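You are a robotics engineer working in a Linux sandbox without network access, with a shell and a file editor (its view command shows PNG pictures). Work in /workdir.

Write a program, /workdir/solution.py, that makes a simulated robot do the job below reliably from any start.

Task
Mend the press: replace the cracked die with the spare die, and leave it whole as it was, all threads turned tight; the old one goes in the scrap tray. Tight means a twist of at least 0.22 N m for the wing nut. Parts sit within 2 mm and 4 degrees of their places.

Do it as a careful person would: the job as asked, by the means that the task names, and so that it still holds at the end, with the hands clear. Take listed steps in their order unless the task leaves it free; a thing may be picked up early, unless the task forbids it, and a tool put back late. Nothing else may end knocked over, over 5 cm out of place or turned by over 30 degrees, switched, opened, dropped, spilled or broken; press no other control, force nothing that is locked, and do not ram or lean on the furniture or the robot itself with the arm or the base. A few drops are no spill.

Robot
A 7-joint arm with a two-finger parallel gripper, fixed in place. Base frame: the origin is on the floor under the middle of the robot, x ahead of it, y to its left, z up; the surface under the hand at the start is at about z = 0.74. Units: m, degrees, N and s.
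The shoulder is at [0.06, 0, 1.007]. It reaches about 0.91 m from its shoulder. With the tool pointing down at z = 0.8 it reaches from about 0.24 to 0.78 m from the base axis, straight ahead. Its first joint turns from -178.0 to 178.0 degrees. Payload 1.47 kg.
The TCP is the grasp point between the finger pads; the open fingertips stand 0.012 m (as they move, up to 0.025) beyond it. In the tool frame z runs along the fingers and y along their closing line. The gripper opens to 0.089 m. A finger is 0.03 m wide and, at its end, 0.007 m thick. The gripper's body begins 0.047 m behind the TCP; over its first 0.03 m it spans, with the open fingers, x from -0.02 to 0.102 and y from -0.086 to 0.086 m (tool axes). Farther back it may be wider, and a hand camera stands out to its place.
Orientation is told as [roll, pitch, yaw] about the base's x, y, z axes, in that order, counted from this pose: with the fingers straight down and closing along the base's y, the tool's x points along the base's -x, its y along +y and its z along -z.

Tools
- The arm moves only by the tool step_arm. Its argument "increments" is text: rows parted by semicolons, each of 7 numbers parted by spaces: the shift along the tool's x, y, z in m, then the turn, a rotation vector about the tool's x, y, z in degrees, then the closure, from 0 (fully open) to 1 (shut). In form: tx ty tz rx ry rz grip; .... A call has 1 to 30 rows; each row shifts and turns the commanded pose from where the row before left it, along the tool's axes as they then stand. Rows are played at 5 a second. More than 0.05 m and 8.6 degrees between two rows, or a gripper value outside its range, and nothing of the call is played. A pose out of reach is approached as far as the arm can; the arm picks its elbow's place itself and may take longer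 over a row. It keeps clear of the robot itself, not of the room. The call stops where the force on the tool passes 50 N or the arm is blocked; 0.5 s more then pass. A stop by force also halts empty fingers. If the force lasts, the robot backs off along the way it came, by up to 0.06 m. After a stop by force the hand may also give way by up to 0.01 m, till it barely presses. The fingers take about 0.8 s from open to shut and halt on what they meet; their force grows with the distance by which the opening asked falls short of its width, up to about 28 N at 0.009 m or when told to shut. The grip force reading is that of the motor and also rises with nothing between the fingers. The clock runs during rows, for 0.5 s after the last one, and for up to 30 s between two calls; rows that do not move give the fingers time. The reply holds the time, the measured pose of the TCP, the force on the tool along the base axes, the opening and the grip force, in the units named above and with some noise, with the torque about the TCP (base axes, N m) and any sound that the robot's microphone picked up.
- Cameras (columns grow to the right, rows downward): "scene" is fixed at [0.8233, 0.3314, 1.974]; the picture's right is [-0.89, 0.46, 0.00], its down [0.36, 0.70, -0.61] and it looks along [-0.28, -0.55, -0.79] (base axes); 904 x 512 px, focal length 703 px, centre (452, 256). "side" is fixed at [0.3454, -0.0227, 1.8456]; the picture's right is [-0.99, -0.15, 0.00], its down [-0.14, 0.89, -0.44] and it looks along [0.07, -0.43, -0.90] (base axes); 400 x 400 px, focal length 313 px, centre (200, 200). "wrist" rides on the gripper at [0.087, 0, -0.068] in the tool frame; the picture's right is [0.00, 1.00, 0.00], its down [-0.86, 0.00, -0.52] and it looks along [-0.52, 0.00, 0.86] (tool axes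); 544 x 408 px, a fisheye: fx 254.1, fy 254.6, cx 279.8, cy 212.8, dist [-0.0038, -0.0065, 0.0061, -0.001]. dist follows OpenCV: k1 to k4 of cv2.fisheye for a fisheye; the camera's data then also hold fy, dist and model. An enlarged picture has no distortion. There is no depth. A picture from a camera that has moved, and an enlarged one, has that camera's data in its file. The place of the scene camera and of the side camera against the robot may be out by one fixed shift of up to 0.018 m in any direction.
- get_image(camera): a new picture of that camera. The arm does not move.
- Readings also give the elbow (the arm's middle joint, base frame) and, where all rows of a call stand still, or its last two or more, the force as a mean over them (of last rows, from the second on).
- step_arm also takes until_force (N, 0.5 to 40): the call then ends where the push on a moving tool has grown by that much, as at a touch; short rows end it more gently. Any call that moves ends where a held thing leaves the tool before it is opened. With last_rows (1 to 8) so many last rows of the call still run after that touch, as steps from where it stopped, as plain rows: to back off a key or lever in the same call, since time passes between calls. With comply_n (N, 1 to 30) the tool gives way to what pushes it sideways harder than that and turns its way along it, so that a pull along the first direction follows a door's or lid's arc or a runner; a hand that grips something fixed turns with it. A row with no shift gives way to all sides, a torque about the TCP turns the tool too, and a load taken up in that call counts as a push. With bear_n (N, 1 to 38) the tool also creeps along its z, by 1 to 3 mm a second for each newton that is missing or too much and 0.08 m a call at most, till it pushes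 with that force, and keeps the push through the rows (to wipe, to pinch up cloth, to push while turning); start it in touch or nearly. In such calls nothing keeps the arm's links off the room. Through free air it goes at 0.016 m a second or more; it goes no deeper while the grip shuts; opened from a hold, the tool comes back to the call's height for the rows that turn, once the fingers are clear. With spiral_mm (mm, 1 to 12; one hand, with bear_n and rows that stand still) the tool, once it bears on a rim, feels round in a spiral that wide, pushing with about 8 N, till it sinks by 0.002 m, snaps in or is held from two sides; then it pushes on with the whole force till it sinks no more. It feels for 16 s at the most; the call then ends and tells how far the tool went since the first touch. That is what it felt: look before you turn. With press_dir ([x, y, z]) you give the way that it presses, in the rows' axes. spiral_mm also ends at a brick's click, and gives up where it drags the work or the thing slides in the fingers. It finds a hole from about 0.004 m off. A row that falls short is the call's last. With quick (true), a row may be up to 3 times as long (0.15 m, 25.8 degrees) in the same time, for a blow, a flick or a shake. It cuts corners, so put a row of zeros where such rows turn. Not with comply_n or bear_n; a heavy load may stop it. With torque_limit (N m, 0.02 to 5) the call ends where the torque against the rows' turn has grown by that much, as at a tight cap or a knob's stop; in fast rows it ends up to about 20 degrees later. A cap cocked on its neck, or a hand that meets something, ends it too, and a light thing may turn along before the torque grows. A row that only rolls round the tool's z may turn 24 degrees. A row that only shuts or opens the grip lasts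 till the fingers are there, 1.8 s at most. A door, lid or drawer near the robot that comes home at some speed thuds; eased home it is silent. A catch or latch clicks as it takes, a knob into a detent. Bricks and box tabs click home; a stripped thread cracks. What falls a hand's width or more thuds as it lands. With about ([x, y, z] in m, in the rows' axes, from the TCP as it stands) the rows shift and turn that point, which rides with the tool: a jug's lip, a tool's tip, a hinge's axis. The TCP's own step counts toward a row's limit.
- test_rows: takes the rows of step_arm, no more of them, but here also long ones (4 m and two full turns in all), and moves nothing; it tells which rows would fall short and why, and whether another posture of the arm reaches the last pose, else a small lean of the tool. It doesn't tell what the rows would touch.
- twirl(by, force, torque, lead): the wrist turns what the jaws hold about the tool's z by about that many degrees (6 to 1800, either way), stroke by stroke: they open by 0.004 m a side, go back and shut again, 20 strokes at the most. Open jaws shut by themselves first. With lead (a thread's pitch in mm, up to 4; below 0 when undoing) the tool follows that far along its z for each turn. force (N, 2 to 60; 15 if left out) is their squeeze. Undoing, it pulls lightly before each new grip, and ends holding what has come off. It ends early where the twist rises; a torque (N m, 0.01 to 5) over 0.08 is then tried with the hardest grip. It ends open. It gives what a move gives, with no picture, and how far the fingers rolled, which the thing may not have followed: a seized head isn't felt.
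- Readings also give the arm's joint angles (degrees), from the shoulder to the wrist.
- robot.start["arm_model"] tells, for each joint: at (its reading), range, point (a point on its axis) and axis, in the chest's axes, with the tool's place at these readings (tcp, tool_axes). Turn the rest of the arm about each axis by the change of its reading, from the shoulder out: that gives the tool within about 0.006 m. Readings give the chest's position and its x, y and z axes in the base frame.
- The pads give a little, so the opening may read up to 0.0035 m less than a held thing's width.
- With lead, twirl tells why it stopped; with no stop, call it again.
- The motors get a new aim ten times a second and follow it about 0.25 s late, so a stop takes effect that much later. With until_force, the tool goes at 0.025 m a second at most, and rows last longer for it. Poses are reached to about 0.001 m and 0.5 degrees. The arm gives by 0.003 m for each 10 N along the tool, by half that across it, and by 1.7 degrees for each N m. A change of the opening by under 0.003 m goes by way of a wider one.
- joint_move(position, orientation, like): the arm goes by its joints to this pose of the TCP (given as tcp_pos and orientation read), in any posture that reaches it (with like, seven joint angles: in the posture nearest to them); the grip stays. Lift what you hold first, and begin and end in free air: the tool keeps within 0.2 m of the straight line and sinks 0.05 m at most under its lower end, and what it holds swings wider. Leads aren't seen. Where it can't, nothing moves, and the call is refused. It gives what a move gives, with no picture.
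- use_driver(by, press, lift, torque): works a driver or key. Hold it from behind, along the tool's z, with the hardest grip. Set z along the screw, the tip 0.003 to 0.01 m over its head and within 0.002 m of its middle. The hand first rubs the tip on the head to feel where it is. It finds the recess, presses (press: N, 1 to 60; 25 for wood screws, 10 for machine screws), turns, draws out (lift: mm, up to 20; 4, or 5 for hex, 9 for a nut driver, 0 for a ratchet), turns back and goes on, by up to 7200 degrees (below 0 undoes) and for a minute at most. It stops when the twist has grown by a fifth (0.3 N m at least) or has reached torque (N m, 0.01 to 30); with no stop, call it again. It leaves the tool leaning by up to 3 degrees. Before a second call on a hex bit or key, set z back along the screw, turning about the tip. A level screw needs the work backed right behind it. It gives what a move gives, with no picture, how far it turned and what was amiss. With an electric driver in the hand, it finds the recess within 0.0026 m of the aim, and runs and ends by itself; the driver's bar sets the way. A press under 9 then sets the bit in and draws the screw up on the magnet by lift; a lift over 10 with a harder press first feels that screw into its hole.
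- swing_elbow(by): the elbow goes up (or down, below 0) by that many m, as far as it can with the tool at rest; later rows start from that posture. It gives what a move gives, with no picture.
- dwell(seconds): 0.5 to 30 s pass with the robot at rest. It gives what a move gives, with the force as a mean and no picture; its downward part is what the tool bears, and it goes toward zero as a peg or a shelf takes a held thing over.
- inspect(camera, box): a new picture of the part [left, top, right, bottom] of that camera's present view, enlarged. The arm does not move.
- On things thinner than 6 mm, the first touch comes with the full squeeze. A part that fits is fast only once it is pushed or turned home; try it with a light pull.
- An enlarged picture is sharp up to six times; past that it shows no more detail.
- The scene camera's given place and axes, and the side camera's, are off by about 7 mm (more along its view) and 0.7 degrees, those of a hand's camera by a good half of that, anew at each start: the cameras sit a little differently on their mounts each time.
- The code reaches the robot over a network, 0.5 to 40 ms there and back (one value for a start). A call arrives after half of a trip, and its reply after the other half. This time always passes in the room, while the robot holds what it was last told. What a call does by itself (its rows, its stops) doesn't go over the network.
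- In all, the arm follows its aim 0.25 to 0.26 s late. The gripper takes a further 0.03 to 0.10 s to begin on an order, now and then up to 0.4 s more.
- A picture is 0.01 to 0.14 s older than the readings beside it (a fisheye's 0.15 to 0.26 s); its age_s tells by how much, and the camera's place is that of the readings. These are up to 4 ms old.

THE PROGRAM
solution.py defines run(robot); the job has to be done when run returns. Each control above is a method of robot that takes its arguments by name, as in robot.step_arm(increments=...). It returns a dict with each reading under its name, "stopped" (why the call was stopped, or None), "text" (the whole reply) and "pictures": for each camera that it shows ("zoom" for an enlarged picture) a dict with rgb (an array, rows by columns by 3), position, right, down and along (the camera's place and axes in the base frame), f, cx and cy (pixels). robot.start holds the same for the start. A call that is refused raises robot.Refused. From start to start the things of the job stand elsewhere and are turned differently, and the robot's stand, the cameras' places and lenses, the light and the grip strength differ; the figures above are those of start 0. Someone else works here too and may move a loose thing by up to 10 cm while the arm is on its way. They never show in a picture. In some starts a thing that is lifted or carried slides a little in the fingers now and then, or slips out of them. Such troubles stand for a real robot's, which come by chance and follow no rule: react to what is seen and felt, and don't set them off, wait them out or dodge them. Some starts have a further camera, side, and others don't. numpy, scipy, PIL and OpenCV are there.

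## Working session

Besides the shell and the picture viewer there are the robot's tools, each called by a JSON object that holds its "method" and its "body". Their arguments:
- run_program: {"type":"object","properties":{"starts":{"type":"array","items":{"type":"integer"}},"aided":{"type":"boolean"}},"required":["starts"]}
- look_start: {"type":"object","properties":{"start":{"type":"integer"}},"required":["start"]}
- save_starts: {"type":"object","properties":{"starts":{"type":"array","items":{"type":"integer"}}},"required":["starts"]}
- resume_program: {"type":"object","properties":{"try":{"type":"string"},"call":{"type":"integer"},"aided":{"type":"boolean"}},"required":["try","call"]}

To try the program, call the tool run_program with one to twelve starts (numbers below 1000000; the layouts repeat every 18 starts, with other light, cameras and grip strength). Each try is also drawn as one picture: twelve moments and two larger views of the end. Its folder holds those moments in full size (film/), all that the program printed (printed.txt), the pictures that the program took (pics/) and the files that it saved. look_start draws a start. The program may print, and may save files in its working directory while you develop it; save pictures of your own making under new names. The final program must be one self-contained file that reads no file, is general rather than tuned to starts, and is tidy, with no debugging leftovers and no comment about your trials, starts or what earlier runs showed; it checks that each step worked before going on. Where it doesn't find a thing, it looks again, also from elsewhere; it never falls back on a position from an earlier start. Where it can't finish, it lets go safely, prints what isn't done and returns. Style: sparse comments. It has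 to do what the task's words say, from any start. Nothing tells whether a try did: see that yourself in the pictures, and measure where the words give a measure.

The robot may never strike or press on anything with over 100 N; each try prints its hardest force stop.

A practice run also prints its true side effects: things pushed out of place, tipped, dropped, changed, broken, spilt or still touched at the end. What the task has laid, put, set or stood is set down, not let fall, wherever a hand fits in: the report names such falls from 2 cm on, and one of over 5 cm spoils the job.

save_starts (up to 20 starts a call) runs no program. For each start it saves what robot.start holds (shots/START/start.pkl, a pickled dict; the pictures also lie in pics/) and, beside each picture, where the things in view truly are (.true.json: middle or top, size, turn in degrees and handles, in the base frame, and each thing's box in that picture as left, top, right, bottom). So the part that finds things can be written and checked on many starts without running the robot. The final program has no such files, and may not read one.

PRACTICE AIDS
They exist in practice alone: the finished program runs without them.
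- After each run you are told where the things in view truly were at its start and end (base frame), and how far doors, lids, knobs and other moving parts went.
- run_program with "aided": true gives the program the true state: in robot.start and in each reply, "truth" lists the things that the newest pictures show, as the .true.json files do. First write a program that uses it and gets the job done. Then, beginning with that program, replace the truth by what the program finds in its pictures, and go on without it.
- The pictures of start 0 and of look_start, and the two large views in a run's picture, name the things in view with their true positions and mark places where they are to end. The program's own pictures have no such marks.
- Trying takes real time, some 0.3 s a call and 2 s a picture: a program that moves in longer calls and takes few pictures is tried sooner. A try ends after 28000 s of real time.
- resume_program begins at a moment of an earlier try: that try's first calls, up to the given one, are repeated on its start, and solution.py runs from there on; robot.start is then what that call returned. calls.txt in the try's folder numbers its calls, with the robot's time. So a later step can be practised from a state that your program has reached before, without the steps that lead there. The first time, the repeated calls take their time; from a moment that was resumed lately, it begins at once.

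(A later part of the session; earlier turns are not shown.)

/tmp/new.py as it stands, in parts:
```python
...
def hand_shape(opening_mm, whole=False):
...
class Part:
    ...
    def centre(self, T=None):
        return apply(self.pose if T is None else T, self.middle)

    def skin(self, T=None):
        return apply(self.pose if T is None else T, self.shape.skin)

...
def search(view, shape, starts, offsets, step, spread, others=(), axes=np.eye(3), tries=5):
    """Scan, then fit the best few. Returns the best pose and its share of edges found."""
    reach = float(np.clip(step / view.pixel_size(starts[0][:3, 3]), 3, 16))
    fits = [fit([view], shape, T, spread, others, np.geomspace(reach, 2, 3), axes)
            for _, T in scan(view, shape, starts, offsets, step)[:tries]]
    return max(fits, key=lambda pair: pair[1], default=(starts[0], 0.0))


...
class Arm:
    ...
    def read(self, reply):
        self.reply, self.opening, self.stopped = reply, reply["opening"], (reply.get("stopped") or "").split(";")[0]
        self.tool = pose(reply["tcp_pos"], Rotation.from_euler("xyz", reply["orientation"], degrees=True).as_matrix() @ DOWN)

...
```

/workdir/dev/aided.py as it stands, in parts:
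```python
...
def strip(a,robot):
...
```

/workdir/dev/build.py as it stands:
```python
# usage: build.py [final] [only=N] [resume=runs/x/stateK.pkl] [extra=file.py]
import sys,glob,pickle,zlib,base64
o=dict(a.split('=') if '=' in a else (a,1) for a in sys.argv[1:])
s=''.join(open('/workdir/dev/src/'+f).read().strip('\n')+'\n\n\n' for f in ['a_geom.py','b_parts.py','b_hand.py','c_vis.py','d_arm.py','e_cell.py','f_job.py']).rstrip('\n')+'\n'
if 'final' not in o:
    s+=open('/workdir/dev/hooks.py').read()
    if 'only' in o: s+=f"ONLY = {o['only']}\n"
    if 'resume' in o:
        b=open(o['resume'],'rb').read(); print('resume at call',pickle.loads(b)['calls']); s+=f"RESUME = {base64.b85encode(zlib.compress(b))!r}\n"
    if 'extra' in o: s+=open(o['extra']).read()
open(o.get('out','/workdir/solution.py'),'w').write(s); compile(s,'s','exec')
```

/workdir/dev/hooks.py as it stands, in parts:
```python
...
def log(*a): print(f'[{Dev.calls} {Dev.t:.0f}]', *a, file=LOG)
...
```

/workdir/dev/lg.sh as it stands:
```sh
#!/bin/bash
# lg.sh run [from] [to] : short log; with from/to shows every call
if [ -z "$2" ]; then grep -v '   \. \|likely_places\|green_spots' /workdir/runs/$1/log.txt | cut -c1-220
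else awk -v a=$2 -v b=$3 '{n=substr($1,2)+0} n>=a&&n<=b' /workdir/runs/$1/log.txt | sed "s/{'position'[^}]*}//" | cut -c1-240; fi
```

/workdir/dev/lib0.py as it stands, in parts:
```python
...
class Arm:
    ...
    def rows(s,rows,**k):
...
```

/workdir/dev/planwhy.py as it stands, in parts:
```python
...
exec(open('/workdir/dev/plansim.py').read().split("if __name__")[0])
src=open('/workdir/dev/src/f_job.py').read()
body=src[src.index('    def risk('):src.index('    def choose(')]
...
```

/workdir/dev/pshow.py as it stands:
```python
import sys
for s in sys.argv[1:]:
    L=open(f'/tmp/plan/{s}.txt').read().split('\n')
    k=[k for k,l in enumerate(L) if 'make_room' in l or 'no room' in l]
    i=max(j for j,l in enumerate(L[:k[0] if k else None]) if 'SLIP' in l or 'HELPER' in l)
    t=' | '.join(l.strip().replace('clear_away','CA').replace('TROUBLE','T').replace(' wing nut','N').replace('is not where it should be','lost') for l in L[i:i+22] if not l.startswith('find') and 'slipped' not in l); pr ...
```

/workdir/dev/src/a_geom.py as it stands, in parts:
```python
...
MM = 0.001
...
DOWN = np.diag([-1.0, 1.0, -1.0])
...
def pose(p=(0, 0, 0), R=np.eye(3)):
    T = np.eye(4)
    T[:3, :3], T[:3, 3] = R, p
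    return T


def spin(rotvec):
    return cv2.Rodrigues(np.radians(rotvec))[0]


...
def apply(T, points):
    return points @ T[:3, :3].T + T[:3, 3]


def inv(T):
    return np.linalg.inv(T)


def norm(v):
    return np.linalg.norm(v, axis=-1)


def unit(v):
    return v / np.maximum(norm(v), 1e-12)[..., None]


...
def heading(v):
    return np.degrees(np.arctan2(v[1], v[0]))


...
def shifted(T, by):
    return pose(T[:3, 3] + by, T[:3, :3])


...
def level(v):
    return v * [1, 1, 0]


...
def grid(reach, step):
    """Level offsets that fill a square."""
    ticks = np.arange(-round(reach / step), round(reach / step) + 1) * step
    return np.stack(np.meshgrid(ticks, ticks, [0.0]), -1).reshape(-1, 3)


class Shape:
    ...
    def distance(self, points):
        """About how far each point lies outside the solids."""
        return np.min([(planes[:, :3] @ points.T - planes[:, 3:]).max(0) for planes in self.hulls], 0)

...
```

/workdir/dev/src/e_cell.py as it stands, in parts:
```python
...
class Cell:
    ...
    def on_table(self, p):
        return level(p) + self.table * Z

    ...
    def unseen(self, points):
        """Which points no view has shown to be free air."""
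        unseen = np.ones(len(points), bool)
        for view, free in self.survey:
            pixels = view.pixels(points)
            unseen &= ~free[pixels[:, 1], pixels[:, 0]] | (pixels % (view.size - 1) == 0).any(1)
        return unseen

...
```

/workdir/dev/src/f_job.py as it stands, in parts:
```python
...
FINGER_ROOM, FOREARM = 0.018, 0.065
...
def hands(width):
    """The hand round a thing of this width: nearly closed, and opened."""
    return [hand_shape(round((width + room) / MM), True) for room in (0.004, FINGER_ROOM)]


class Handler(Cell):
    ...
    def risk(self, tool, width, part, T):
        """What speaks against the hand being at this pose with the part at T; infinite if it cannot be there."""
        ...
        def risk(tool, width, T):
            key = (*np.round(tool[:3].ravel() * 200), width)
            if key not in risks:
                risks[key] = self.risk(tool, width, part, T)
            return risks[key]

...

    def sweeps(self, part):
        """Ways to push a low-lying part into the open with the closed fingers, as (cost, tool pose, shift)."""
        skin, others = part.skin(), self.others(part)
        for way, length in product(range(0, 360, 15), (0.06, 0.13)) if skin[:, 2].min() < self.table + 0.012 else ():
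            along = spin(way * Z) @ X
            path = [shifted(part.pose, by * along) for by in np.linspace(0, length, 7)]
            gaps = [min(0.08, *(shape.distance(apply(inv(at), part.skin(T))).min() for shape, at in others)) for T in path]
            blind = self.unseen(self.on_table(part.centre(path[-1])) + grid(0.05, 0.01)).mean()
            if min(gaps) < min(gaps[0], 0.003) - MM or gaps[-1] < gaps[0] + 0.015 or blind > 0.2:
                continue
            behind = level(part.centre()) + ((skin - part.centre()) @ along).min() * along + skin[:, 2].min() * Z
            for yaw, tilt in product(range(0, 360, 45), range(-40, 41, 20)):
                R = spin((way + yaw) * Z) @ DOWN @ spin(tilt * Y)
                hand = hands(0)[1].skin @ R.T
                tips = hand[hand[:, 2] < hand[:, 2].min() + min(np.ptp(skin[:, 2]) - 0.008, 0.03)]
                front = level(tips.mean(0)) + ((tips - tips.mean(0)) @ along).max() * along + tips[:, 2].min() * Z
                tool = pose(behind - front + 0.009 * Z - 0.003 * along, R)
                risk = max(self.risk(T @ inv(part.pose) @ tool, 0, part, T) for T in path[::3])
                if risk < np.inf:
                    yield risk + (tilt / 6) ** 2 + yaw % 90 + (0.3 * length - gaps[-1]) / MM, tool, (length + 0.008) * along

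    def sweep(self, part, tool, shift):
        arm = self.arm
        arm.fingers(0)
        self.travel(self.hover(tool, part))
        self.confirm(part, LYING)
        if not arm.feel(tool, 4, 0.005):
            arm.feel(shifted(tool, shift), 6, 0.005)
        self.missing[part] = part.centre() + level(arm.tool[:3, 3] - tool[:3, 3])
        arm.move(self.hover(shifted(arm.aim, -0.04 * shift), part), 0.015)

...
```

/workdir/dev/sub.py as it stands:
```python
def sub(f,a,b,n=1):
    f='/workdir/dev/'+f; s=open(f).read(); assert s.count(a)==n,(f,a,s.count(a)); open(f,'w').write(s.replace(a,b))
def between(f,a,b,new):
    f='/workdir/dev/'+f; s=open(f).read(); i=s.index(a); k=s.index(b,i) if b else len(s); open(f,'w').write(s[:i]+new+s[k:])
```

{"method": "run_program", "body": {"starts": [234,235], "aided": true}}

```text
start 234: the program ran to its end; ended at 377 s after 198 calls; force stops 0; side effects: none; picture: runs/033_start234/film.png
truly, at the start (base frame, m): spare die middle [0.519, -0.54, 0.751], turned -83.0 degrees; brass barrel middle [0.332, -0.481, 0.862], turned -135.0 degrees; press bridge middle [0.332, -0.481, 0.936], turned -135.0 degrees; wing nut middle [0.375, -0.438, 0.929], turned -135.0 degrees; wing nut middle [0.29, -0.523, 0.929], turned -135.0 degrees; scrap tray top [0.173, -0.633, 0.744], turned -135.0 degrees; press stand middle [0.332, -0.481, 0.836], turned -135.0 degrees
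truly, at the end (base frame, m): spare die middle [0.43, -0.378, 0.751], turned 61.0 degrees; brass barrel middle [0.332, -0.481, 0.862], turned -135.0 degrees; press bridge middle [0.332, -0.481, 0.936], turned -135.0 degrees; wing nut middle [0.375, -0.439, 0.929], turned -135.0 degrees; wing nut middle [0.29, -0.523, 0.929], turned -135.0 degrees; scrap tray top [0.173, -0.633, 0.744], turned -135.0 degrees; press stand middle [0.332, -0.481, 0.836], turned -135.0 degrees; scrap tray middle [0.173, -0.633, 0.755], turned -135.0 degrees
FAILED step 13 Abort('plan done') 198 375.5

start 235: the program ran to its end; ended at 359 s after 182 calls; force stops 0; side effects: none; picture: runs/033_start235/film.png
truly, at the start (base frame, m): spare die middle [0.618, -0.457, 0.751], turned 43.0 degrees; brass barrel middle [0.438, -0.516, 0.862], turned -135.0 degrees; press bridge middle [0.438, -0.516, 0.936], turned -135.0 degrees; wing nut middle [0.481, -0.474, 0.929], turned -135.0 degrees; wing nut middle [0.396, -0.559, 0.929], turned -135.0 degrees; scrap tray top [0.279, -0.668, 0.744], turned -135.0 degrees; press stand middle [0.438, -0.516, 0.836], turned -135.0 degrees
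truly, at the end (base frame, m): spare die middle [0.618, -0.457, 0.751], turned 43.0 degrees; brass barrel middle [0.438, -0.516, 0.862], turned -135.0 degrees; press bridge middle [0.438, -0.516, 0.937], turned -135.0 degrees; wing nut middle [0.323, -0.403, 0.751], turned 119.0 degrees; wing nut middle [0.396, -0.558, 0.929], turned -135.0 degrees; cracked die middle [0.438, -0.516, 0.815], turned -135.0 degrees; scrap tray top [0.279, -0.668, 0.744], turned -135.0 degrees; press stand middle [0.438, -0.516, 0.836], turned -135.0 degrees; scrap tray middle [0.279, -0.668, 0.755], turned -135.0 degrees
FAILED step 8 Abort('plan done') 182 358.8
```

```bash
cd /workdir; pgrep -af plansim; wc -l /tmp/pa.txt; cat > dev/sw.sh <<'EOF'
#!/bin/bash
# sw.sh run : short story of a harness run
/workdir/dev/lg.sh $1 | sed -n '/DROP/,$p' | grep '=====\|TROUBLE\|DROP\|ANY\| sweep \| find ' | sed -E 's/^\[([0-9]+) [0-9]+\]/@\1/; s/\([0-9.]+s\).*//; s/===== [0-9]+ //; s/ wing nut/N/g; s/is not where it should be/lost/; s/yaw -?[0-9.]+ //g; s/array//g; s/  +/ /g; s/\.[0-9]+//g' | tr '\n' '|' | cut -c1-${2:-900}; echo
EOF
chmod +x dev/sw.sh; dev/sw.sh 033_start234 1400; dev/sw.sh 033_start235
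```

```text
60 /tmp/pa.txt
@53 DROP w spare die [126 -76 0. ] 0|@55 find spare die|@75 find spare die [ 474 -445 751. ] tilt 0 | err [ 0 0 -0. ] truetilt 0 |@75 make_room spare die|@75 ANY True|@83 sweep spare die lean 20 [65 17 0. ] [ 540 -427 750] |@83 find spare die|@103 find spare die [ 534 -427 751. ] tilt 0 | err [ 0 -0 -0. ] truetilt 0 |@103 make_room spare die|@113 TROUBLE make_room stopped in row 9: the held thing left the tool < make_room clear_away set_down set_down carry travel move play|@115 find spare die|@134 find spare die [ 526 -404 762] tilt 89 | err [-0 0 -0] truetilt 90 |@134 clear_away spare die|@145 TROUBLE clear_away the held thing left the tool < clear_away set_down set_down carry travel jump|@147 find spare die|@166 find spare die [ 299 -357 751] tilt 179 | err [ 0 -0 0] truetilt 180 |@166 clear_away spare die|@177 TROUBLE clear_away the held thing left the tool < clear_away set_down set_down carry travel jump|@179 find spare die|@198 find spare die [ 429 -377 751. ] tilt 0 | err [-0 0 -0. ] truetilt 0 |

@109 DROP w secondN [26 79 -0. ] 0|@111 find secondN|@131 find secondN [ 396 -413 748] tilt 90 | err [ 0 -0 -0] truetilt 90 |@131 make_room secondN|@131 ANY True|@139 sweep secondN lean 20 [-17 65 0. ] [ 378 -346 748] |@139 find secondN|@159 find secondN [ 378 -356 747 ] tilt 123 | err [ 0 -0 -0 ] truetilt 124 |@159 make_room secondN|
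```

```bash
cd /workdir; dev/lg.sh 033_start234 103 178 | grep -v 'recognise\|likely\|settle\|joint.*op 0.0 \|step_.*op 0.0 j.*[0-9]  $' | sed 's/array//g; s/ F \[[^]]*\] M \[[^]]*\]//' | cut -c1-190 | grep -v '^\[1[12][5-9]\|^\[1[23][0-3]\|^\[14[7-9]\|^\[15\|^\[16[0-5]'
```

```text
[103 190] find spare die [ 534.25 -427.22  751.  ] yaw 61.3 tilt 0.0 | err [ 0.25 -0.22 -0.  ] yaw 0.3 truetilt 0 (1.8s) [0.9  0.9  0.77 0.77 0.9  0.9  0.77 0.55]
[103 190] ===== 7 make_room spare die
[103 190] choose spare die (-74, 'lean', 0, 'w', 0.046, 'tcp', ([ 0.  ,  0.  , 21.19]), ([ 534.25, -427.22,  748.  ]), 61, 0) (0.6s) []
[103 190] choose spare die (-74, 'lean', 0, 'w', 0.046, 'tcp', ([ 0.  ,  0.  , 21.19]), ([ 534.25, -427.22,  748.  ]), 61, 0) (0.6s) []
[104 194]    . step_ 2  [0.5091, -0.4369, 1.0397] [0.0, -0.1, 17.9] op 0.0637 j -3.0 117.0  
[105 196]    . joint 1  [0.5344, -0.4276, 1.039] [0.1, -0.2, 106.2] op 0.0637 j -0.9 31.5  
[106 199]    . step_ 9  [0.5342, -0.4272, 0.8122] [0.1, -0.2, 106.1] op 0.0637 j -1.9 30.9  
[107 199] sight spare die True [ 534.19 -428.04  751.  ] yaw 61.3 tilt 0.0 | err [ 0.19 -1.04 -0.  ] yaw 0.3 truetilt 0 (0.1s) [0.87]
[108 200]    . step_ 2  [0.5335, -0.4279, 0.8121] [0.0, -0.2, 106.1] op 0.0637 j -1.9 30.8  
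[109 202]    . step_ 9 {'until_force': 5} [0.5346, -0.4273, 0.7687] [0.1, -0.2, 106.1] op 0.0637 j -2.0 30.8  
[110 203]    . step_ 2  [0.5341, -0.4282, 0.7697] [0.0, -0.2, 106.1] op 0.0637 j -2.0 30.7  
[111 204]    . step_ 2  [0.5339, -0.428, 0.7697] [-0.1, -0.2, 106.1] op 0.0461 j -2.0 30.6  
[111 204] take_hold spare die 0.0461 (0.0s) []
[112 206]    . step_ 5 {'until_force': 14} [0.5344, -0.4287, 0.7872] [0.0, -0.2, 106.1] op 0.0461 j -2.2 30.6  
[112 206] choose spare die (-74, 'lean', 0, 'w', 0.046, 'tcp', ([ 0.06,  0.1 , 21.7 ]), ([ 472.29, -340.74,  748.  ]), 90, 0) (0.4s) []
[113 210]    . step_ 9  [0.5339, -0.4285, 1.018] [-0.4, 0.3, 106.2] op 0.0001 j -3.8 30.6 STOP stopped in row 9: the held thing left the tool; the commanded pose is now the measured one hear
[113 210]       SLID spare die [-26.01   1.84 236.16] [0.527, -0.405, 0.763] 90
[113 210] TROUBLE make_room stopped in row 9: the held thing left the tool < make_room clear_away set_down set_down carry travel move play
[114 212]    . dwell 1 {'seconds': 1} [0.5334, -0.4288, 1.0169] [-0.3, 0.3, 106.1] op 0.0001 j -3.8 30.6  
[114 212]       SLID spare die [-26.15   0.87 235.06] [0.527, -0.405, 0.763] 90
[134 242] find spare die [ 526.62 -404.36  762.92] yaw 13.0 tilt 89.7 | err [-0.38  0.64 -0.08] yaw 0.0 truetilt 90 (8.5s) [0.16 0.17 0.17 0.18 0.18 0.17 0.17 0.14]
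[134 242] ===== 9 clear_away spare die
[134 242] choose spare die (103, 'lean', 40, 'w', 0.046, 'tcp', ([ -3.18, -10.34,  16.18]), ([ 527.29, -407.28,  762.9 ]), 13, 90) (0.0s) []
[135 251]    . step_ 2  [0.5034, -0.411, 1.0398] [-0.1, 0.0, 19.5] op 0.0639 j -0.6 117.6  
[136 252]    . step_ 1  [0.5031, -0.4111, 1.0437] [-0.1, 0.0, 19.4] op 0.0639 j -0.6 117.6  
[137 257]    . joint 1  [0.5155, -0.3556, 1.0437] [0.1, -39.9, -77.1] op 0.0639 j 5.8 -106.3  
[138 259]    . step_ 9  [0.5141, -0.3556, 0.8183] [0.2, -39.9, -77.2] op 0.0639 j -7.4 -66.6  
[139 259] sight spare die True [ 526.37 -404.33  762.73] yaw 13.5 tilt 89.9 | err [-0.63  0.67 -0.27] yaw 0.5 truetilt 90 (0.3s) [0.42 0.42 0.42 0.42 0.42 0.69]
[140 261]    . step_ 3  [0.523, -0.3534, 0.8175] [-11.6, -39.5, -69.0] op 0.0639 j -4.8 -77.5  
[141 264]    . step_ 12 {'until_force': 5} [0.5252, -0.3905, 0.7737] [-11.7, -39.6, -69.0] op 0.0639 j -7.4 -74.6  
[142 265]    . step_ 2  [0.5251, -0.3904, 0.7737] [-11.7, -39.6, -69.0] op 0.0455 j -7.4 -74.6  
[142 265] take_hold spare die 0.0455 (0.0s) []
[143 267]    . step_ 5 {'until_force': 14} [0.5249, -0.3908, 0.791] [-11.6, -39.5, -69.1] op 0.0455 j -6.8 -77.4  
[143 267] choose spare die (111, 'lean', 41, 'w', 0.046, 'tcp', ([ -3.27, -10.63,  16.86]), ([ 222.69, -360.65,  750.23]), 120, 8) (0.6s) []
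[144 271]    . step_ 9  [0.524, -0.3904, 1.0485] [-11.7, -39.5, -69.0] op 0.0455 j -0.5 -113.3  
[145 276]       SLID spare die [-240.8   -11.33  164.86] [0.299, -0.357, 0.751] 180
[145 276] TROUBLE clear_away the held thing left the tool < clear_away set_down set_down carry travel jump
[146 278]    . dwell 1 {'seconds': 1} [0.2335, -0.3605, 1.0485] [-0.6, 41.1, 14.8] op 0.0 j 0.2 126.2  
[146 278]       SLID spare die [-240.59  -11.44  164.65] [0.299, -0.357, 0.751] 180
[166 310] find spare die [ 299.22 -357.18  751.12] yaw 5.7 tilt 179.7 | err [ 0.22 -0.18  0.12] yaw -0.3 truetilt 180 (10.6s) [0.64 0.51 0.64 0.45 0.46 0.48 0.46 0.48]
[166 310] ===== 11 clear_away spare die
[166 310] choose spare die (65, 'lean', 40, 'w', 0.046, 'tcp', ([  1.93,  -3.34, -15.06]), ([ 299.21, -357.17,  754.12]), 6, 180) (0.3s) []
[167 322]    . step_ 2  [0.2746, -0.3634, 1.0396] [0.1, 0.1, 3.5] op 0.064 j -0.6 117.2  
[168 323]    . step_ 1  [0.2742, -0.363, 1.0437] [0.0, 0.0, 3.5] op 0.064 j -0.6 117.2  
[169 327]    . joint 1  [0.3143, -0.3227, 1.0436] [0.4, -40.2, -114.8] op 0.064 j -0.1 -80.2  
[170 330]    . step_ 9  [0.3134, -0.3225, 0.8076] [0.2, -40.1, -114.4] op 0.064 j -2.8 -44.6  
[171 330] sight spare die True [ 299.5  -357.07  750.75] yaw 8.7 tilt 179.8 | err [ 0.5  -0.07 -0.25] yaw 2.7 truetilt 180 (0.4s) [0.54 0.64 0.65 0.65 0.64 0.65]
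[172 331]    . step_ 2  [0.3124, -0.3229, 0.8078] [0.2, -40.0, -111.7] op 0.064 j -3.3 -45.1  
[173 334]    . step_ 11 {'until_force': 5} [0.3011, -0.3533, 0.7684] [0.2, -40.0, -111.7] op 0.064 j -6.7 -38.4  
[174 336]    . step_ 2  [0.3011, -0.3534, 0.7686] [0.3, -40.0, -111.7] op 0.0459 j -6.7 -38.3  
[174 336] take_hold spare die 0.0459 (0.0s) []
[175 337]    . step_ 5 {'until_force': 14} [0.3003, -0.3532, 0.787] [0.3, -40.0, -111.7] op 0.0459 j -6.6 -42.3  
[175 337] choose spare die (68, 'lean', 40, 'w', 0.046, 'tcp', ([  2.02,  -3.48, -14.85]), ([ 224.88, -359.23,  763.64]), 120, 90) (0.3s) []
[176 341]    . step_ 9  [0.3015, -0.3521, 1.0437] [0.4, -40.0, -111.6] op 0.0459 j -2.5 -86.1  
[177 344]       SLID spare die [ -20.91 -154.61  281.12] [0.43, -0.378, 0.751] 0
[177 344] TROUBLE clear_away the held thing left the tool < clear_away set_down set_down carry travel jump
[178 346]    . dwell 1 {'seconds': 1} [0.2605, -0.3568, 1.0397] [0.3, 16.9, 109.1] op 0.0 j -19.1 23.8  
[178 346]       SLID spare die [ -20.1  -154.79  281.12] [0.43, -0.378, 0.751] 0
```

```bash
cd /workdir; cat > dev/slipstat.py <<'EOF'
import re,glob,sys,collections
C=collections.Counter(); rows=[]
for f in sorted(glob.glob('/workdir/runs/0[2-9]*/log.txt')):
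    if f.split('/')[3]<'025': continue
    steps=[]; cur=None
    for l in open(f):
        if '=====' in l: cur=dict(name=l.split('=====')[1].split(None,1)[1].strip(),lean=None,slip=0,lift=0); steps.append(cur)
        elif cur is None: continue
        elif '] choose' in l and not cur['lift']:
            g=re.search(r"'lean', (\d+), 'w', ([\d.]+)",l)
            if g: cur['lean']=int(g.group(1)); cur['w']=float(g.group(2))
        elif "'until_force': 14" in l: cur['lift']=1
        elif 'TROUBLE' in l and 'recover' not in l and 'dev drop' not in l and ('slipped' in l or 'left the' in l): cur['slip']=1
    S=[s for s in steps if s['lift'] and s['lean'] is not None]
    prone=any(s['slip'] for s in S)
    for s in S:
        k=(s['name'].split()[-1],'lean' if s['lean']>3 else 'plain'); C[k+('n',)]+=1; C[k+('slip',)]+=s['slip']
    if prone: rows.append(f.split('/')[3][-3:]+':'+''.join(('L' if s['lean']>3 else 'P') if s['slip'] else ('l' if s['lean']>3 else '.') for s in S))
print(' '.join(rows))
for k in sorted({k[:2] for k in C}): print(k,C[k+('slip',)],'/',C[k+('n',)])
EOF
python3 dev/slipstat.py; awk '$3=="FAIL"' /tmp/pa.txt; wc -l /tmp/pa.txt
```

```text
100:.P........ 104:.........P. 110:Pl......... 111:P 126:P...l..lPP 128:.l.l..P.l.l 137:.lPlP.l.l.l 140:P........llllll 145:Pllll....P...... 146:P......... 148:P......P.Pl.. 151:P. 153:...llLllll.l 157:.....lP.l 220:.....Pll...P.. 223:........lllLlLl.. 234:.PLL
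('barrel', 'lean') 0 / 3
('barrel', 'plain') 1 / 59
('bridge', 'lean') 1 / 18
('bridge', 'plain') 1 / 70
('die', 'lean') 2 / 13
('die', 'plain') 4 / 70
('nut', 'lean') 2 / 53
('nut', 'plain') 16 / 178
3027 3 FAIL 18 97s 1
61 /tmp/pa.txt
```

```bash
cd /workdir; python3 dev/pshow.py 3027
```

```text
## 3027 SLIP firstN [-127.  -24.] out 0.68 tilt 124 | CA firstN | T the firstN lost | make_room firstN | swept lean 40 [-127. -141.] out 0.79 tilt 124 | make_room firstN | HELPER firstN [ -53. -139.] out 0.78 tilt 124 | T the firstN lost | make_room firstN | make_room firstN | make_room firstN | make_room firstN | T the firstN lost | make_room firstN | T the firstN lost
```

{"method": "run_program", "body": {"starts": [236,237,238,239,240,241,247,248], "aided": true}}

```text
start 236: the program ran to its end; ended at 518 s after 260 calls; force stops 0; side effects: none; picture: runs/034_start236/film.png
truly, at the start (base frame, m): spare die middle [0.487, -0.262, 0.751], turned 121.0 degrees; brass barrel middle [0.403, -0.41, 0.862], turned -135.0 degrees; press bridge middle [0.403, -0.41, 0.936], turned -135.0 degrees; wing nut middle [0.445, -0.368, 0.929], turned -135.0 degrees; wing nut middle [0.361, -0.453, 0.929], turned -135.0 degrees; scrap tray top [0.244, -0.562, 0.744], turned -135.0 degrees
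truly, at the end (base frame, m): spare die middle [0.487, -0.262, 0.751], turned 121.0 degrees; brass barrel middle [0.403, -0.41, 0.862], turned -135.0 degrees; press bridge middle [0.403, -0.41, 0.937], turned -135.0 degrees; wing nut middle [0.283, -0.31, 0.751], turned 118.0 degrees; wing nut middle [0.361, -0.453, 0.929], turned -135.0 degrees; cracked die middle [0.403, -0.41, 0.815], turned -135.0 degrees; scrap tray top [0.244, -0.562, 0.744], turned -135.0 degrees; press stand middle [0.403, -0.41, 0.836], turned -135.0 degrees; scrap tray middle [0.244, -0.562, 0.755], turned -135.0 degrees
FAILED step 12 Abort('plan done') 260 518.4

start 237: the program ran to its end; ended at 364 s after 184 calls; force stops 0; side effects: none; picture: runs/034_start237/film.png
truly, at the start (base frame, m): spare die middle [0.467, -0.307, 0.751], turned 22.0 degrees; brass barrel middle [0.474, -0.481, 0.862], turned -135.0 degrees; press bridge middle [0.474, -0.481, 0.936], turned -135.0 degrees; wing nut middle [0.516, -0.439, 0.929], turned -135.0 degrees; wing nut middle [0.431, -0.523, 0.929], turned -135.0 degrees; cracked die middle [0.474, -0.481, 0.815], turned -135.0 degrees; scrap tray top [0.315, -0.633, 0.744], turned -135.0 degrees
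truly, at the end (base frame, m): spare die middle [0.467, -0.307, 0.751], turned 22.0 degrees; brass barrel middle [0.474, -0.481, 0.862], turned -135.0 degrees; press bridge middle [0.473, -0.481, 0.937], turned -135.0 degrees; wing nut middle [0.353, -0.371, 0.751], turned 120.0 degrees; wing nut middle [0.431, -0.523, 0.929], turned -135.0 degrees; cracked die middle [0.474, -0.481, 0.815], turned -135.0 degrees; scrap tray top [0.315, -0.633, 0.744], turned -135.0 degrees; press stand middle [0.474, -0.481, 0.836], turned -135.0 degrees; scrap tray middle [0.315, -0.633, 0.755], turned -135.0 degrees
FAILED step 8 Abort('plan done') 184 364.2

start 238: the program ran to its end; ended at 212 s after 121 calls; force stops 0; side effects: none; picture: runs/034_start238/film.png
truly, at the start (base frame, m): spare die middle [0.51, -0.311, 0.751], turned -116.0 degrees; brass barrel middle [0.368, -0.446, 0.862], turned -135.0 degrees; press bridge middle [0.368, -0.446, 0.936], turned -135.0 degrees; wing nut middle [0.41, -0.403, 0.929], turned -135.0 degrees; wing nut middle [0.325, -0.488, 0.929], turned -135.0 degrees; scrap tray top [0.208, -0.598, 0.744], turned -135.0 degrees
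truly, at the end (base frame, m): spare die middle [0.248, -0.336, 0.751], turned 60.0 degrees; brass barrel middle [0.368, -0.446, 0.862], turned -135.0 degrees; press bridge middle [0.368, -0.446, 0.936], turned -135.0 degrees; wing nut middle [0.41, -0.403, 0.929], turned -135.0 degrees; wing nut middle [0.325, -0.488, 0.929], turned -135.0 degrees; cracked die middle [0.368, -0.446, 0.815], turned -135.0 degrees; scrap tray top [0.208, -0.598, 0.744], turned -135.0 degrees; press stand middle [0.368, -0.446, 0.836], turned -135.0 degrees; scrap tray middle [0.208, -0.598, 0.755], turned -135.0 degrees
FAILED step 8 Abort('plan done') 121 211.8

start 239: the program ran to its end; ended at 357 s after 181 calls; force stops 0; side effects: none; picture: runs/034_start239/film.png
truly, at the start (base frame, m): spare die middle [0.692, -0.288, 0.751], turned 108.0 degrees; brass barrel middle [0.474, -0.41, 0.862], turned -135.0 degrees; press bridge middle [0.474, -0.41, 0.936], turned -135.0 degrees; wing nut middle [0.516, -0.368, 0.929], turned -135.0 degrees; wing nut middle [0.431, -0.453, 0.929], turned -135.0 degrees; scrap tray top [0.315, -0.562, 0.744], turned -135.0 degrees
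truly, at the end (base frame, m): spare die middle [0.692, -0.288, 0.751], turned 108.0 degrees; brass barrel middle [0.474, -0.41, 0.862], turned -135.0 degrees; press bridge middle [0.474, -0.41, 0.937], turned -135.0 degrees; wing nut middle [0.352, -0.303, 0.751], turned -27.0 degrees; wing nut middle [0.431, -0.452, 0.929], turned -135.0 degrees; cracked die middle [0.474, -0.41, 0.815], turned -135.0 degrees; scrap tray top [0.315, -0.562, 0.744], turned -135.0 degrees; press stand middle [0.474, -0.41, 0.836], turned -135.0 degrees; scrap tray middle [0.315, -0.562, 0.755], turned -135.0 degrees
FAILED step 8 Abort('plan done') 181 356.6

start 240: the program ran to its end; ended at 359 s after 184 calls; force stops 0; side effects: none; picture: runs/034_start240/film.png
truly, at the start (base frame, m): spare die middle [0.493, -0.294, 0.751], turned 43.0 degrees; brass barrel middle [0.368, -0.446, 0.862], turned -135.0 degrees; press bridge middle [0.368, -0.446, 0.936], turned -135.0 degrees; wing nut middle [0.41, -0.403, 0.929], turned -135.0 degrees; wing nut middle [0.325, -0.488, 0.929], turned -135.0 degrees; scrap tray top [0.208, -0.598, 0.744], turned -135.0 degrees
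truly, at the end (base frame, m): spare die middle [0.493, -0.294, 0.751], turned 43.0 degrees; brass barrel middle [0.367, -0.445, 0.862], turned -135.0 degrees; press bridge middle [0.367, -0.445, 0.937], turned -135.0 degrees; wing nut middle [0.252, -0.333, 0.751], turned 120.0 degrees; wing nut middle [0.325, -0.488, 0.929], turned -135.0 degrees; cracked die middle [0.367, -0.445, 0.815], turned -135.0 degrees; scrap tray top [0.208, -0.598, 0.744], turned -135.0 degrees; press stand middle [0.367, -0.445, 0.836], turned -135.0 degrees; scrap tray middle [0.208, -0.598, 0.755], turned -135.0 degrees
FAILED step 8 Abort('plan done') 184 358.9

start 241: the program ran to its end; ended at 338 s after 179 calls; force stops 0; side effects: none; picture: runs/034_start241/film.png
truly, at the start (base frame, m): spare die middle [0.442, 0.239, 0.751], turned -84.0 degrees; brass barrel middle [0.525, 0.045, 0.862], turned -90.0 degrees; press bridge middle [0.525, 0.045, 0.936], turned -90.0 degrees; wing nut middle [0.525, 0.105, 0.929], turned -90.0 degrees; wing nut middle [0.525, -0.015, 0.929], turned -90.0 degrees; scrap tray top [0.52, -0.175, 0.744], turned -90.0 degrees
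truly, at the end (base frame, m): spare die middle [0.442, 0.239, 0.751], turned -84.0 degrees; brass barrel middle [0.525, 0.045, 0.862], turned -90.0 degrees; press bridge middle [0.525, 0.045, 0.937], turned -90.0 degrees; wing nut middle [0.564, 0.245, 0.751], turned -150.0 degrees; wing nut middle [0.525, -0.015, 0.929], turned -90.0 degrees; cracked die middle [0.525, 0.045, 0.815], turned -90.0 degrees; scrap tray top [0.52, -0.175, 0.744], turned -90.0 degrees; press stand middle [0.525, 0.045, 0.836], turned -90.0 degrees; leaflet middle [0.834, 0.403, 0.873], turned -91.0 degrees; scrap tray middle [0.52, -0.175, 0.755], turned -90.0 degrees
FAILED step 8 Abort('plan done') 179 338.3

start 247: the program ran to its end; ended at 467 s after 245 calls; force stops 0; side effects: none; picture: runs/034_start247/film.png
truly, at the start (base frame, m): spare die middle [0.582, -0.272, 0.751], turned -110.0 degrees; brass barrel middle [0.438, -0.375, 0.862], turned -135.0 degrees; press bridge middle [0.438, -0.375, 0.936], turned -135.0 degrees; wing nut middle [0.481, -0.332, 0.929], turned -135.0 degrees; wing nut middle [0.396, -0.417, 0.929], turned -135.0 degrees; scrap tray top [0.279, -0.527, 0.744], turned -135.0 degrees; scrap tray middle [0.279, -0.527, 0.755], turned -135.0 degrees
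truly, at the end (base frame, m): spare die middle [0.582, -0.272, 0.751], turned -110.0 degrees; brass barrel middle [0.438, -0.375, 0.862], turned -135.0 degrees; press bridge middle [0.498, -0.145, 0.788], turned -90.0 degrees; wing nut middle [0.258, -0.324, 0.751], turned 120.0 degrees; wing nut middle [0.329, -0.267, 0.751], turned -60.0 degrees; scrap tray top [0.279, -0.527, 0.744], turned -135.0 degrees; press stand middle [0.438, -0.375, 0.836], turned -135.0 degrees; scrap tray middle [0.279, -0.527, 0.755], turned -135.0 degrees
FAILED step 8 Abort('plan done') 245 467.4

start 248: the program ran to its end; ended at 461 s after 230 calls; force stops 0; side effects: none; picture: runs/034_start248/film.png
truly, at the start (base frame, m): spare die middle [0.517, -0.319, 0.751], turned 18.0 degrees; brass barrel middle [0.438, -0.446, 0.862], turned -135.0 degrees; press bridge middle [0.438, -0.446, 0.936], turned -135.0 degrees; wing nut middle [0.481, -0.403, 0.929], turned -135.0 degrees; wing nut middle [0.396, -0.488, 0.929], turned -135.0 degrees; scrap tray top [0.279, -0.598, 0.744], turned -135.0 degrees
truly, at the end (base frame, m): spare die middle [0.517, -0.319, 0.751], turned 18.0 degrees; brass barrel middle [0.438, -0.445, 0.862], turned -135.0 degrees; press bridge middle [0.438, -0.445, 0.937], turned -135.0 degrees; wing nut middle [0.316, -0.34, 0.751], turned 155.0 degrees; wing nut middle [0.396, -0.488, 0.929], turned -135.0 degrees; cracked die middle [0.438, -0.445, 0.815], turned -135.0 degrees; scrap tray top [0.279, -0.598, 0.744], turned -135.0 degrees; press stand middle [0.438, -0.445, 0.836], turned -135.0 degrees; scrap tray middle [0.279, -0.598, 0.755], turned -135.0 degrees
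FAILED step 10 Abort('plan done') 230 460.9
```

```bash
cd /workdir; for s in 236 237 238 239 240 241 247 248; do echo -n "$s "; dev/sw.sh 034_start$s | sed -E 's/@[0-9]+ find [a-zA-Z ]+\|//g; s/\| err \[[^]]*\]//g; s/ truetilt [0-9]+//g' | cut -c1-520; done; pgrep -af plansim | wc -l; wc -l /tmp/pa.txt; awk '$3=="FAIL"' /tmp/pa.txt
```

```text
236 @113 DROP w secondN [72 83 -0. ] 0|@135 find secondN [ 402 -280 748] tilt 89  |@135 make_room secondN|@135 ANY True|@143 sweep secondN lean 20 [-119 69. 0. ] [ 282 -211 748] |@163 find secondN [ 298 -235 748] tilt 89  |@163 make_room secondN|@173 TROUBLE make_room the secondN lost < make_room clear_away grip take_hold lose|@194 find secondN [ 290 -234 748] tilt 89  |@194 make_room secondN|@220 TROUBLE make_room the secondN lost < make_room clear_away set_down set_down confirm lose|@241 find secondN [ 276 -301 748] 

237 @116 DROP w secondN [-85 89 0. ] 0|@138 find secondN [ 349 -479 750] tilt 0  |@138 make_room secondN|@138 ANY True|@146 sweep secondN lean 20 [-17 65 0. ] [ 331 -414 749] |@166 find secondN [ 335 -436 750] tilt 0  |@166 make_room secondN|

238 @53 DROP w spare die [-70 86 0. ] 0|@75 find spare die [ 257 -433 751 ] tilt 0  |@75 make_room spare die|@75 ANY True|@83 sweep spare die lean 20 [-17 65 0. ] [ 239 -368 751] |@103 find spare die [ 244 -382. 751 ] tilt 0  |@103 make_room spare die|

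239 @113 DROP w secondN [11 81 0. ] 0|@135 find secondN [ 439 -318 747] tilt 123  |@135 make_room secondN|@135 ANY False|@143 sweep secondN lean 20 [-34. 58 0. ] [ 404 -259 747] |@163 find secondN [ 410 -268 747] tilt 123  |@163 make_room secondN|

240 @115 DROP w secondN [-128 66 0. ] 0|@137 find secondN [ 219 -475 748] tilt 90  |@137 make_room secondN|@137 ANY True|@145 sweep secondN lean 20 [-48 48 0. ] [ 171 -427 747] |@165 find secondN [ 188 -434 747] tilt 122  |@165 make_room secondN|

241 @107 DROP w secondN [61 80 -0. ] 0|@129 find secondN [444 107 750] tilt 0  |@129 make_room secondN|@129 ANY True|@137 sweep secondN lean 20 [-48 -48 0. ] [437 99 750] |@157 find secondN [444 107 750] tilt 0  |@157 make_room secondN|

247 @108 DROP w secondN [-15 -93 0. ] 0|@130 find secondN [ 497 -449 750] tilt 0  |@130 make_room secondN|@130 ANY False|@204 make_room secondN|@223 make_room secondN|

248 @114 DROP w secondN [-23 87 -0. ] 0|@136 find secondN [ 363 -374 748] tilt 90  |@136 make_room secondN|@136 ANY True|@144 sweep secondN lean 20 [-17 65 0. ] [ 344 -308 748] |@164 find secondN [ 346. -317 747] tilt 122  |@164 make_room secondN|@190 TROUBLE make_room the secondN lost < make_room clear_away set_down set_down confirm lose|@211 find secondN [ 332 -308 747] tilt 123  |@211 clear_away secondN|

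1
171 /tmp/pa.txt
3027 3 FAIL 18 97s 1
3088 10 FAIL 29 44s 3
```

```bash
cd /workdir; dev/lg.sh 034_start241 130 137 | sed 's/array//g' | cut -c1-220; python3 dev/pshow.py 3088; tail -12 /tmp/plan/3088.txt | tr '\n' '|'; dev/lg.sh 034_start236 163 174 | sed 's/array//g' | cut -c1-200 | grep -v recognise
```

```text
[130 245]    . step_ 2  [0.4318, 0.0807, 1.0398] [-0.2, 0.0, 75.2] F [-0.03, -0.06, 0.13] M [-0.02, 0.03, -0.01] op 0.0 j 2.2 116.5  
[131 246]    . step_ 1  [0.432, 0.0808, 1.0431] [-0.2, 0.0, 75.2] F [0.2, -0.8, 1.0] M [-0.03, 0.01, -0.02] op 0.0 j 2.2 116.5  
[132 251]    . joint 1  [0.4614, 0.1455, 1.0431] [0.1, -19.9, -45.2] F [-0.3, -0.8, 0.1] M [0.01, -0.01, -0.01] op 0.0 j -1.7 -97.7  
[133 253]    . step_ 9  [0.4618, 0.143, 0.8156] [0.1, -19.9, -45.2] F [0.2, -1.3, 0.3] M [0.0, 0.02, -0.01] op 0.0 j -2.7 -78.6  
[134 253] sight second wing nut True [444.63 106.58 750.44] yaw 165.7 tilt 0.9 | err [-0.37 -0.42 -0.56] yaw -0.3 truetilt 0 (0.1s) [0.67]
[135 256]    . step_ 9 {'until_force': 4} [0.4705, 0.1357, 0.7778] [0.1, -19.9, -45.2] F [-1.7, 0.3, 4.1] M [0.03, 0.08, -0.01] op 0.0 j -4.6 -74.1  
[136 257]    . step_ 14 {'until_force': 6} [0.464, 0.128, 0.7769] [-0.7, -19.7, -45.2] F [-7.7, -5.7, 6.2] M [-0.11, 0.17, -0.02] op 0.0 j -4.7 -74.5 STOP stopped in row 3: the force on the tool changed by as much as was
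[137 258]    . step_ 3  [0.4606, 0.1444, 0.814] [0.1, -19.9, -45.2] F [0.0, 0.9, 0.3] M [-0.01, -0.02, 0.02] op 0.0 j -2.1 -78.1  
[137 258] sweep second wing nut lean 20 [-48.08 -48.08   0.  ] [437.72  99.28 750.44] (0.1s) [0.67]
[137 258] ===== 6 find second wing nut
## 3088 HELPER bridge [157. 169.] out 0.48 tilt 0 | T the bridge lost | put_on bridge | put_on firstN | T the firstN lost | make_room firstN | SLIP bridge [185. 149.] out 0.50 tilt 136 | make_room firstN | make_room firstN | make_room firstN | T the firstN lost | make_room firstN | T the firstN lost | make_room firstN | T the firstN lost
find first wing nut|make_room first wing nut|  TROUBLE the first wing nut is not where it should be|find first wing nut|make_room first wing nut|  TROUBLE the first wing nut is not where it should be|find first wing nut|the spare die is not on the press|the barrel is not on the press|the bridge is not on the press|the first wing nut is not on the press|the second wing nut is not on the press|[163 313] find second wing nut [ 298.82 -235.31  748.82] yaw 178.1 tilt 89.2 | err [-0.18 -0.31 -0.18] yaw 1.1 truetilt 90 (17.3s) [0.3  0.29 0.21 0.27 0.2  0.21 0.28 0.22]
[163 313] ===== 7 make_room second wing nut
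[163 313] choose second wing nut (88, 'lean', 0, 'w', 0.0385, 'tcp', ([ 4.98, 18.19, 12.75]), ([ 298.42, -246.15,  748.68]), 178, 89) (0.2s) []
[163 313] choose second wing nut (88, 'lean', 0, 'w', 0.0385, 'tcp', ([ 4.98, 18.19, 12.75]), ([ 298.42, -246.15,  748.68]), 178, 89) (0.1s) []
[164 331]    . step_ 2  [0.2815, -0.2394, 1.0399] [-0.2, 0.0, 15.6] F [-0.03, -0.03, 0.11] M [-0.01, -0.01, 0.02] op 0.0564 j 0.3 117.1  
[165 337]    . joint 1  [0.2987, -0.234, 1.039] [0.1, 0.0, -92.1] F [0.3, -0.2, 0.3] M [0.01, -0.03, -0.03] op 0.0564 j -2.9 -131.0  
[166 339]    . step_ 9  [0.297, -0.2339, 0.8072] [0.0, 0.0, -92.1] F [0.6, -0.3, 1.1] M [0.0, 0.01, -0.04] op 0.0564 j -4.7 -131.7  
[167 339] sight second wing nut True [ 298.6  -235.35  748.79] yaw 177.7 tilt 90.3 | err [-0.4  -0.35 -0.21] yaw 0.7 truetilt 90 (0.1s) [0.74]
[168 340]    . step_ 2  [0.2975, -0.2325, 0.8074] [0.6, -1.0, -92.1] F [-0.3, 0.0, -0.6] M [0.02, 0.0, -0.01] op 0.0564 j -4.3 -130.7  
[169 342]    . step_ 8 {'until_force': 5} [0.2992, -0.2333, 0.7671] [0.6, -1.0, -92.1] F [1.1, -0.6, 0.2] M [-0.01, 0.02, -0.01] op 0.0564 j -4.7 -131.3  
[170 343]    . step_ 2  [0.2978, -0.2339, 0.7673] [0.6, -1.0, -92.1] F [-0.1, -0.1, 0.3] M [0.0, 0.0, 0.02] op 0.0564 j -4.8 -131.5  
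[171 344]    . step_ 2  [0.298, -0.233, 0.7672] [0.6, -1.0, -92.1] F [-0.1, -0.2, -0.8] M [-0.03, -0.01, -0.01] op 0.0564 j -4.7 -131.3  
[171 344] settle [-0.45  0.33 -0.43] [ 0.1   0.1  -0.12] (0.0s) []
[172 346]    . step_ 2  [0.2999, -0.2345, 0.7711] [1.3, -1.3, -91.9] F [0.78, 0.26, 4.57] M [0.03, -0.09, -0.03] op 0.0176 j -4.8 -131.9  
[173 348]    . step_ 2  [0.2998, -0.2344, 0.7713] [1.3, -1.3, -91.9] F [-0.09, 0.22, 0.24] M [0.01, 0.0, -0.02] op 0.0564 j -4.8 -131.9  
[173 348] TROUBLE make_room the second wing nut is not where it should be < make_room clear_away grip take_hold lose
[174 349]    . dwell 1 {'seconds': 1} [0.2998, -0.2344, 0.7713] [1.3, -1.3, -91.9] F [-0.07, -0.18, -0.35] M [-0.04, 0.01, 0.01] op 0.0564 j -4.8 -131.9  
[174 349] ===== 8 find second wing nut
```

```bash
cd /workdir/dev; python3 - <<'EOF'
exec(open('/workdir/dev/sub.py').read())
f='src/f_job.py'
sub(f,"behind - front + 0.009 * Z","behind - front + 0.011 * Z")
sub(f,"min(np.ptp(skin[:, 2]) - 0.008, 0.03)]","min(np.ptp(skin[:, 2]) - 0.009, 0.03)]")
sub(f,'''            if min(gaps) < min(gaps[0], 0.003) - MM or gaps[-1] < gaps[0] + 0.015 or blind > 0.2:
''','''            far = norm(level(part.centre(path[-1]) - self.arm.shoulder)) > 0.72
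            if min(gaps) < min(gaps[0], 0.003) - MM or gaps[-1] < gaps[0] + 0.015 or blind > 0.2 or far:
''')
EOF
cd ..; grep -n 'HELPER\|SLIP' /tmp/plan/3088.txt; python3 dev/planwhy.py 0.15 3 3088 3027
```

```text
3:  SLIP first wing nut [-147.   -0.] out 0.66 tilt 0
9:  SLIP cracked die [-158.  -90.] out 0.75 tilt 0
16:  HELPER barrel [-121.  225.] out 0.44 tilt 0
22:  HELPER bridge [157. 169.] out 0.48 tilt 0
30:  SLIP bridge [185. 149.] out 0.50 tilt 136
3088 first wing nut [-147.   -0.] out 0.66 tilt 0 axis [  0.   0. 100.] shoulder [ 49. 632.] near [('scrap tray', array([-220.,    5.])), ('cracked die', array([-220.,    5.]))] []
    {'hand': 236, 'table/lean': 214}
    {'OK': 111, 'ik': 17, 'ikhover': 1, 'hand': 75, 'forearm': 18, 'bite': 14, 'table/lean': 214}
3027 ok
```

```bash
cd /workdir/dev; pkill -f plansim; wc -l /tmp/pa.txt; awk '$3=="FAIL"' /tmp/pa.txt; python3 - <<'EOF'
exec(open('/workdir/dev/sub.py').read())
f='src/f_job.py'
sub(f,'''    """The hand round a thing of this width: nearly closed, and opened."""
    return [hand_shape(round((width + room) / MM), True) for room in (0.004, FINGER_ROOM)]
''','''    """The hand round a thing of this width, nearly closed and opened; with no width it stays closed."""
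    return [hand_shape(round((width + room) / MM), True) for room in (0.004, FINGER_ROOM if width else 0.004)]
''')
between(f,'''    def sweeps(self, part):''','''    def sweep(self, part, tool, shift):''','''    def ways_out(self, part):
        """Shifts along the table that bring a part further into the open, with the room that it has at their end."""
        others = self.others(part)
        for way, length in product(range(0, 360, 15), (0.06, 0.13)):
            path = np.linspace(0 * X, length * spin(way * Z) @ X, 7)
            gaps = [min(0.08, *(shape.distance(apply(inv(T), part.skin() + by)).min() for shape, T in others)) for by in path]
            end = self.on_table(part.centre() + path[-1])
            safe = self.unseen(end + grid(0.05, 0.01)).mean() < 0.2 and norm(level(end - self.arm.shoulder)) < 0.72
            if safe and min(gaps) > min(gaps[0], 0.003) - MM and gaps[-1] > gaps[0] + 0.015:
                yield path[-1], gaps[-1]

    def sweeps(self, part):
        """Ways to push a low-lying part into the open with the closed fingers, as (cost, tool pose, shift)."""
        skin, centre = part.skin(), part.centre()
        for shift, room in self.ways_out(part) if skin[:, 2].min() < self.table + 0.012 else ():
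            along = unit(shift)
            behind = level(centre) + (((skin - centre) @ along).min() - 0.004) * along + (skin[:, 2].min() + 0.011) * Z
            for yaw, tilt, aside in product(range(0, 360, 90), range(-40, 41, 20), (0, -0.008, 0.008)):
                R = spin((heading(along) + yaw) * Z) @ DOWN @ spin(tilt * Y)
                hand = hands(0)[0].skin @ R.T
                tips = hand[hand[:, 2] < hand[:, 2].min() + min(np.ptp(skin[:, 2]) - 0.009, 0.03)]
                front = level(tips.mean(0)) + ((tips - tips.mean(0)) @ along).max() * along + tips[:, 2].min() * Z
                tool = pose(behind - front + aside * np.cross(along, Z), R)
                cost = (tilt / 6) ** 2 + 10 * (yaw % 180 == 0) + (0.3 * norm(shift) + 3 * abs(aside) - room) / MM
                for by in np.linspace(0 * X, shift, 3):
                    cost += self.risk(shifted(tool, by), 0, part, shifted(part.pose, by)) / 3 if cost < np.inf else 0
                if cost < np.inf:
                    yield cost, tool, shift + 0.008 * along

''')
EOF
cd ..; (for s in 3088 1021 1046 ; do python3 dev/plansim.py $s 1 0.15 3; done > /tmp/pa.txt 2>&1 &) ; for s in 2032 1059 2055; do python3 dev/plansim.py $s 1 0.15 3; done; sleep 30; cat /tmp/pa.txt; grep -h swept /tmp/plan/{3088,1021,1046,2032,1059,2055}.txt
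```

```text
177 /tmp/pa.txt
3027 3 FAIL 18 97s 1
3088 10 FAIL 29 44s 3
2032 16 ok 27 38s 2
1059 15 ok 35 37s 6
2055 3 ok 27 26s 2
3088 10 ok 26 29s 2
1021 13 ok 24 24s 1
1046 2 ok 32 30s 3
  swept lean 0 [-147.  117.] out 0.55 tilt 0
  swept lean 20 [-133.  120.] out 0.43 tilt 124
  swept lean 20 [ 24. 114.] out 0.42 tilt 99
  swept lean 20 [ -88. -110.] out 0.65 tilt 99
  swept lean 20 [139. 165.] out 0.42 tilt 124
  swept lean 20 [ 78. 141.] out 0.49 tilt 124
```

```bash
cd /workdir; python3 dev/build.py final out=/workdir/dev/cand_035.py; python3 dev/build.py; (nice python3 dev/plansim.py 4000 400 0.15 3 > /tmp/pa.txt 2>&1 &)
```

```text
(no output)
```

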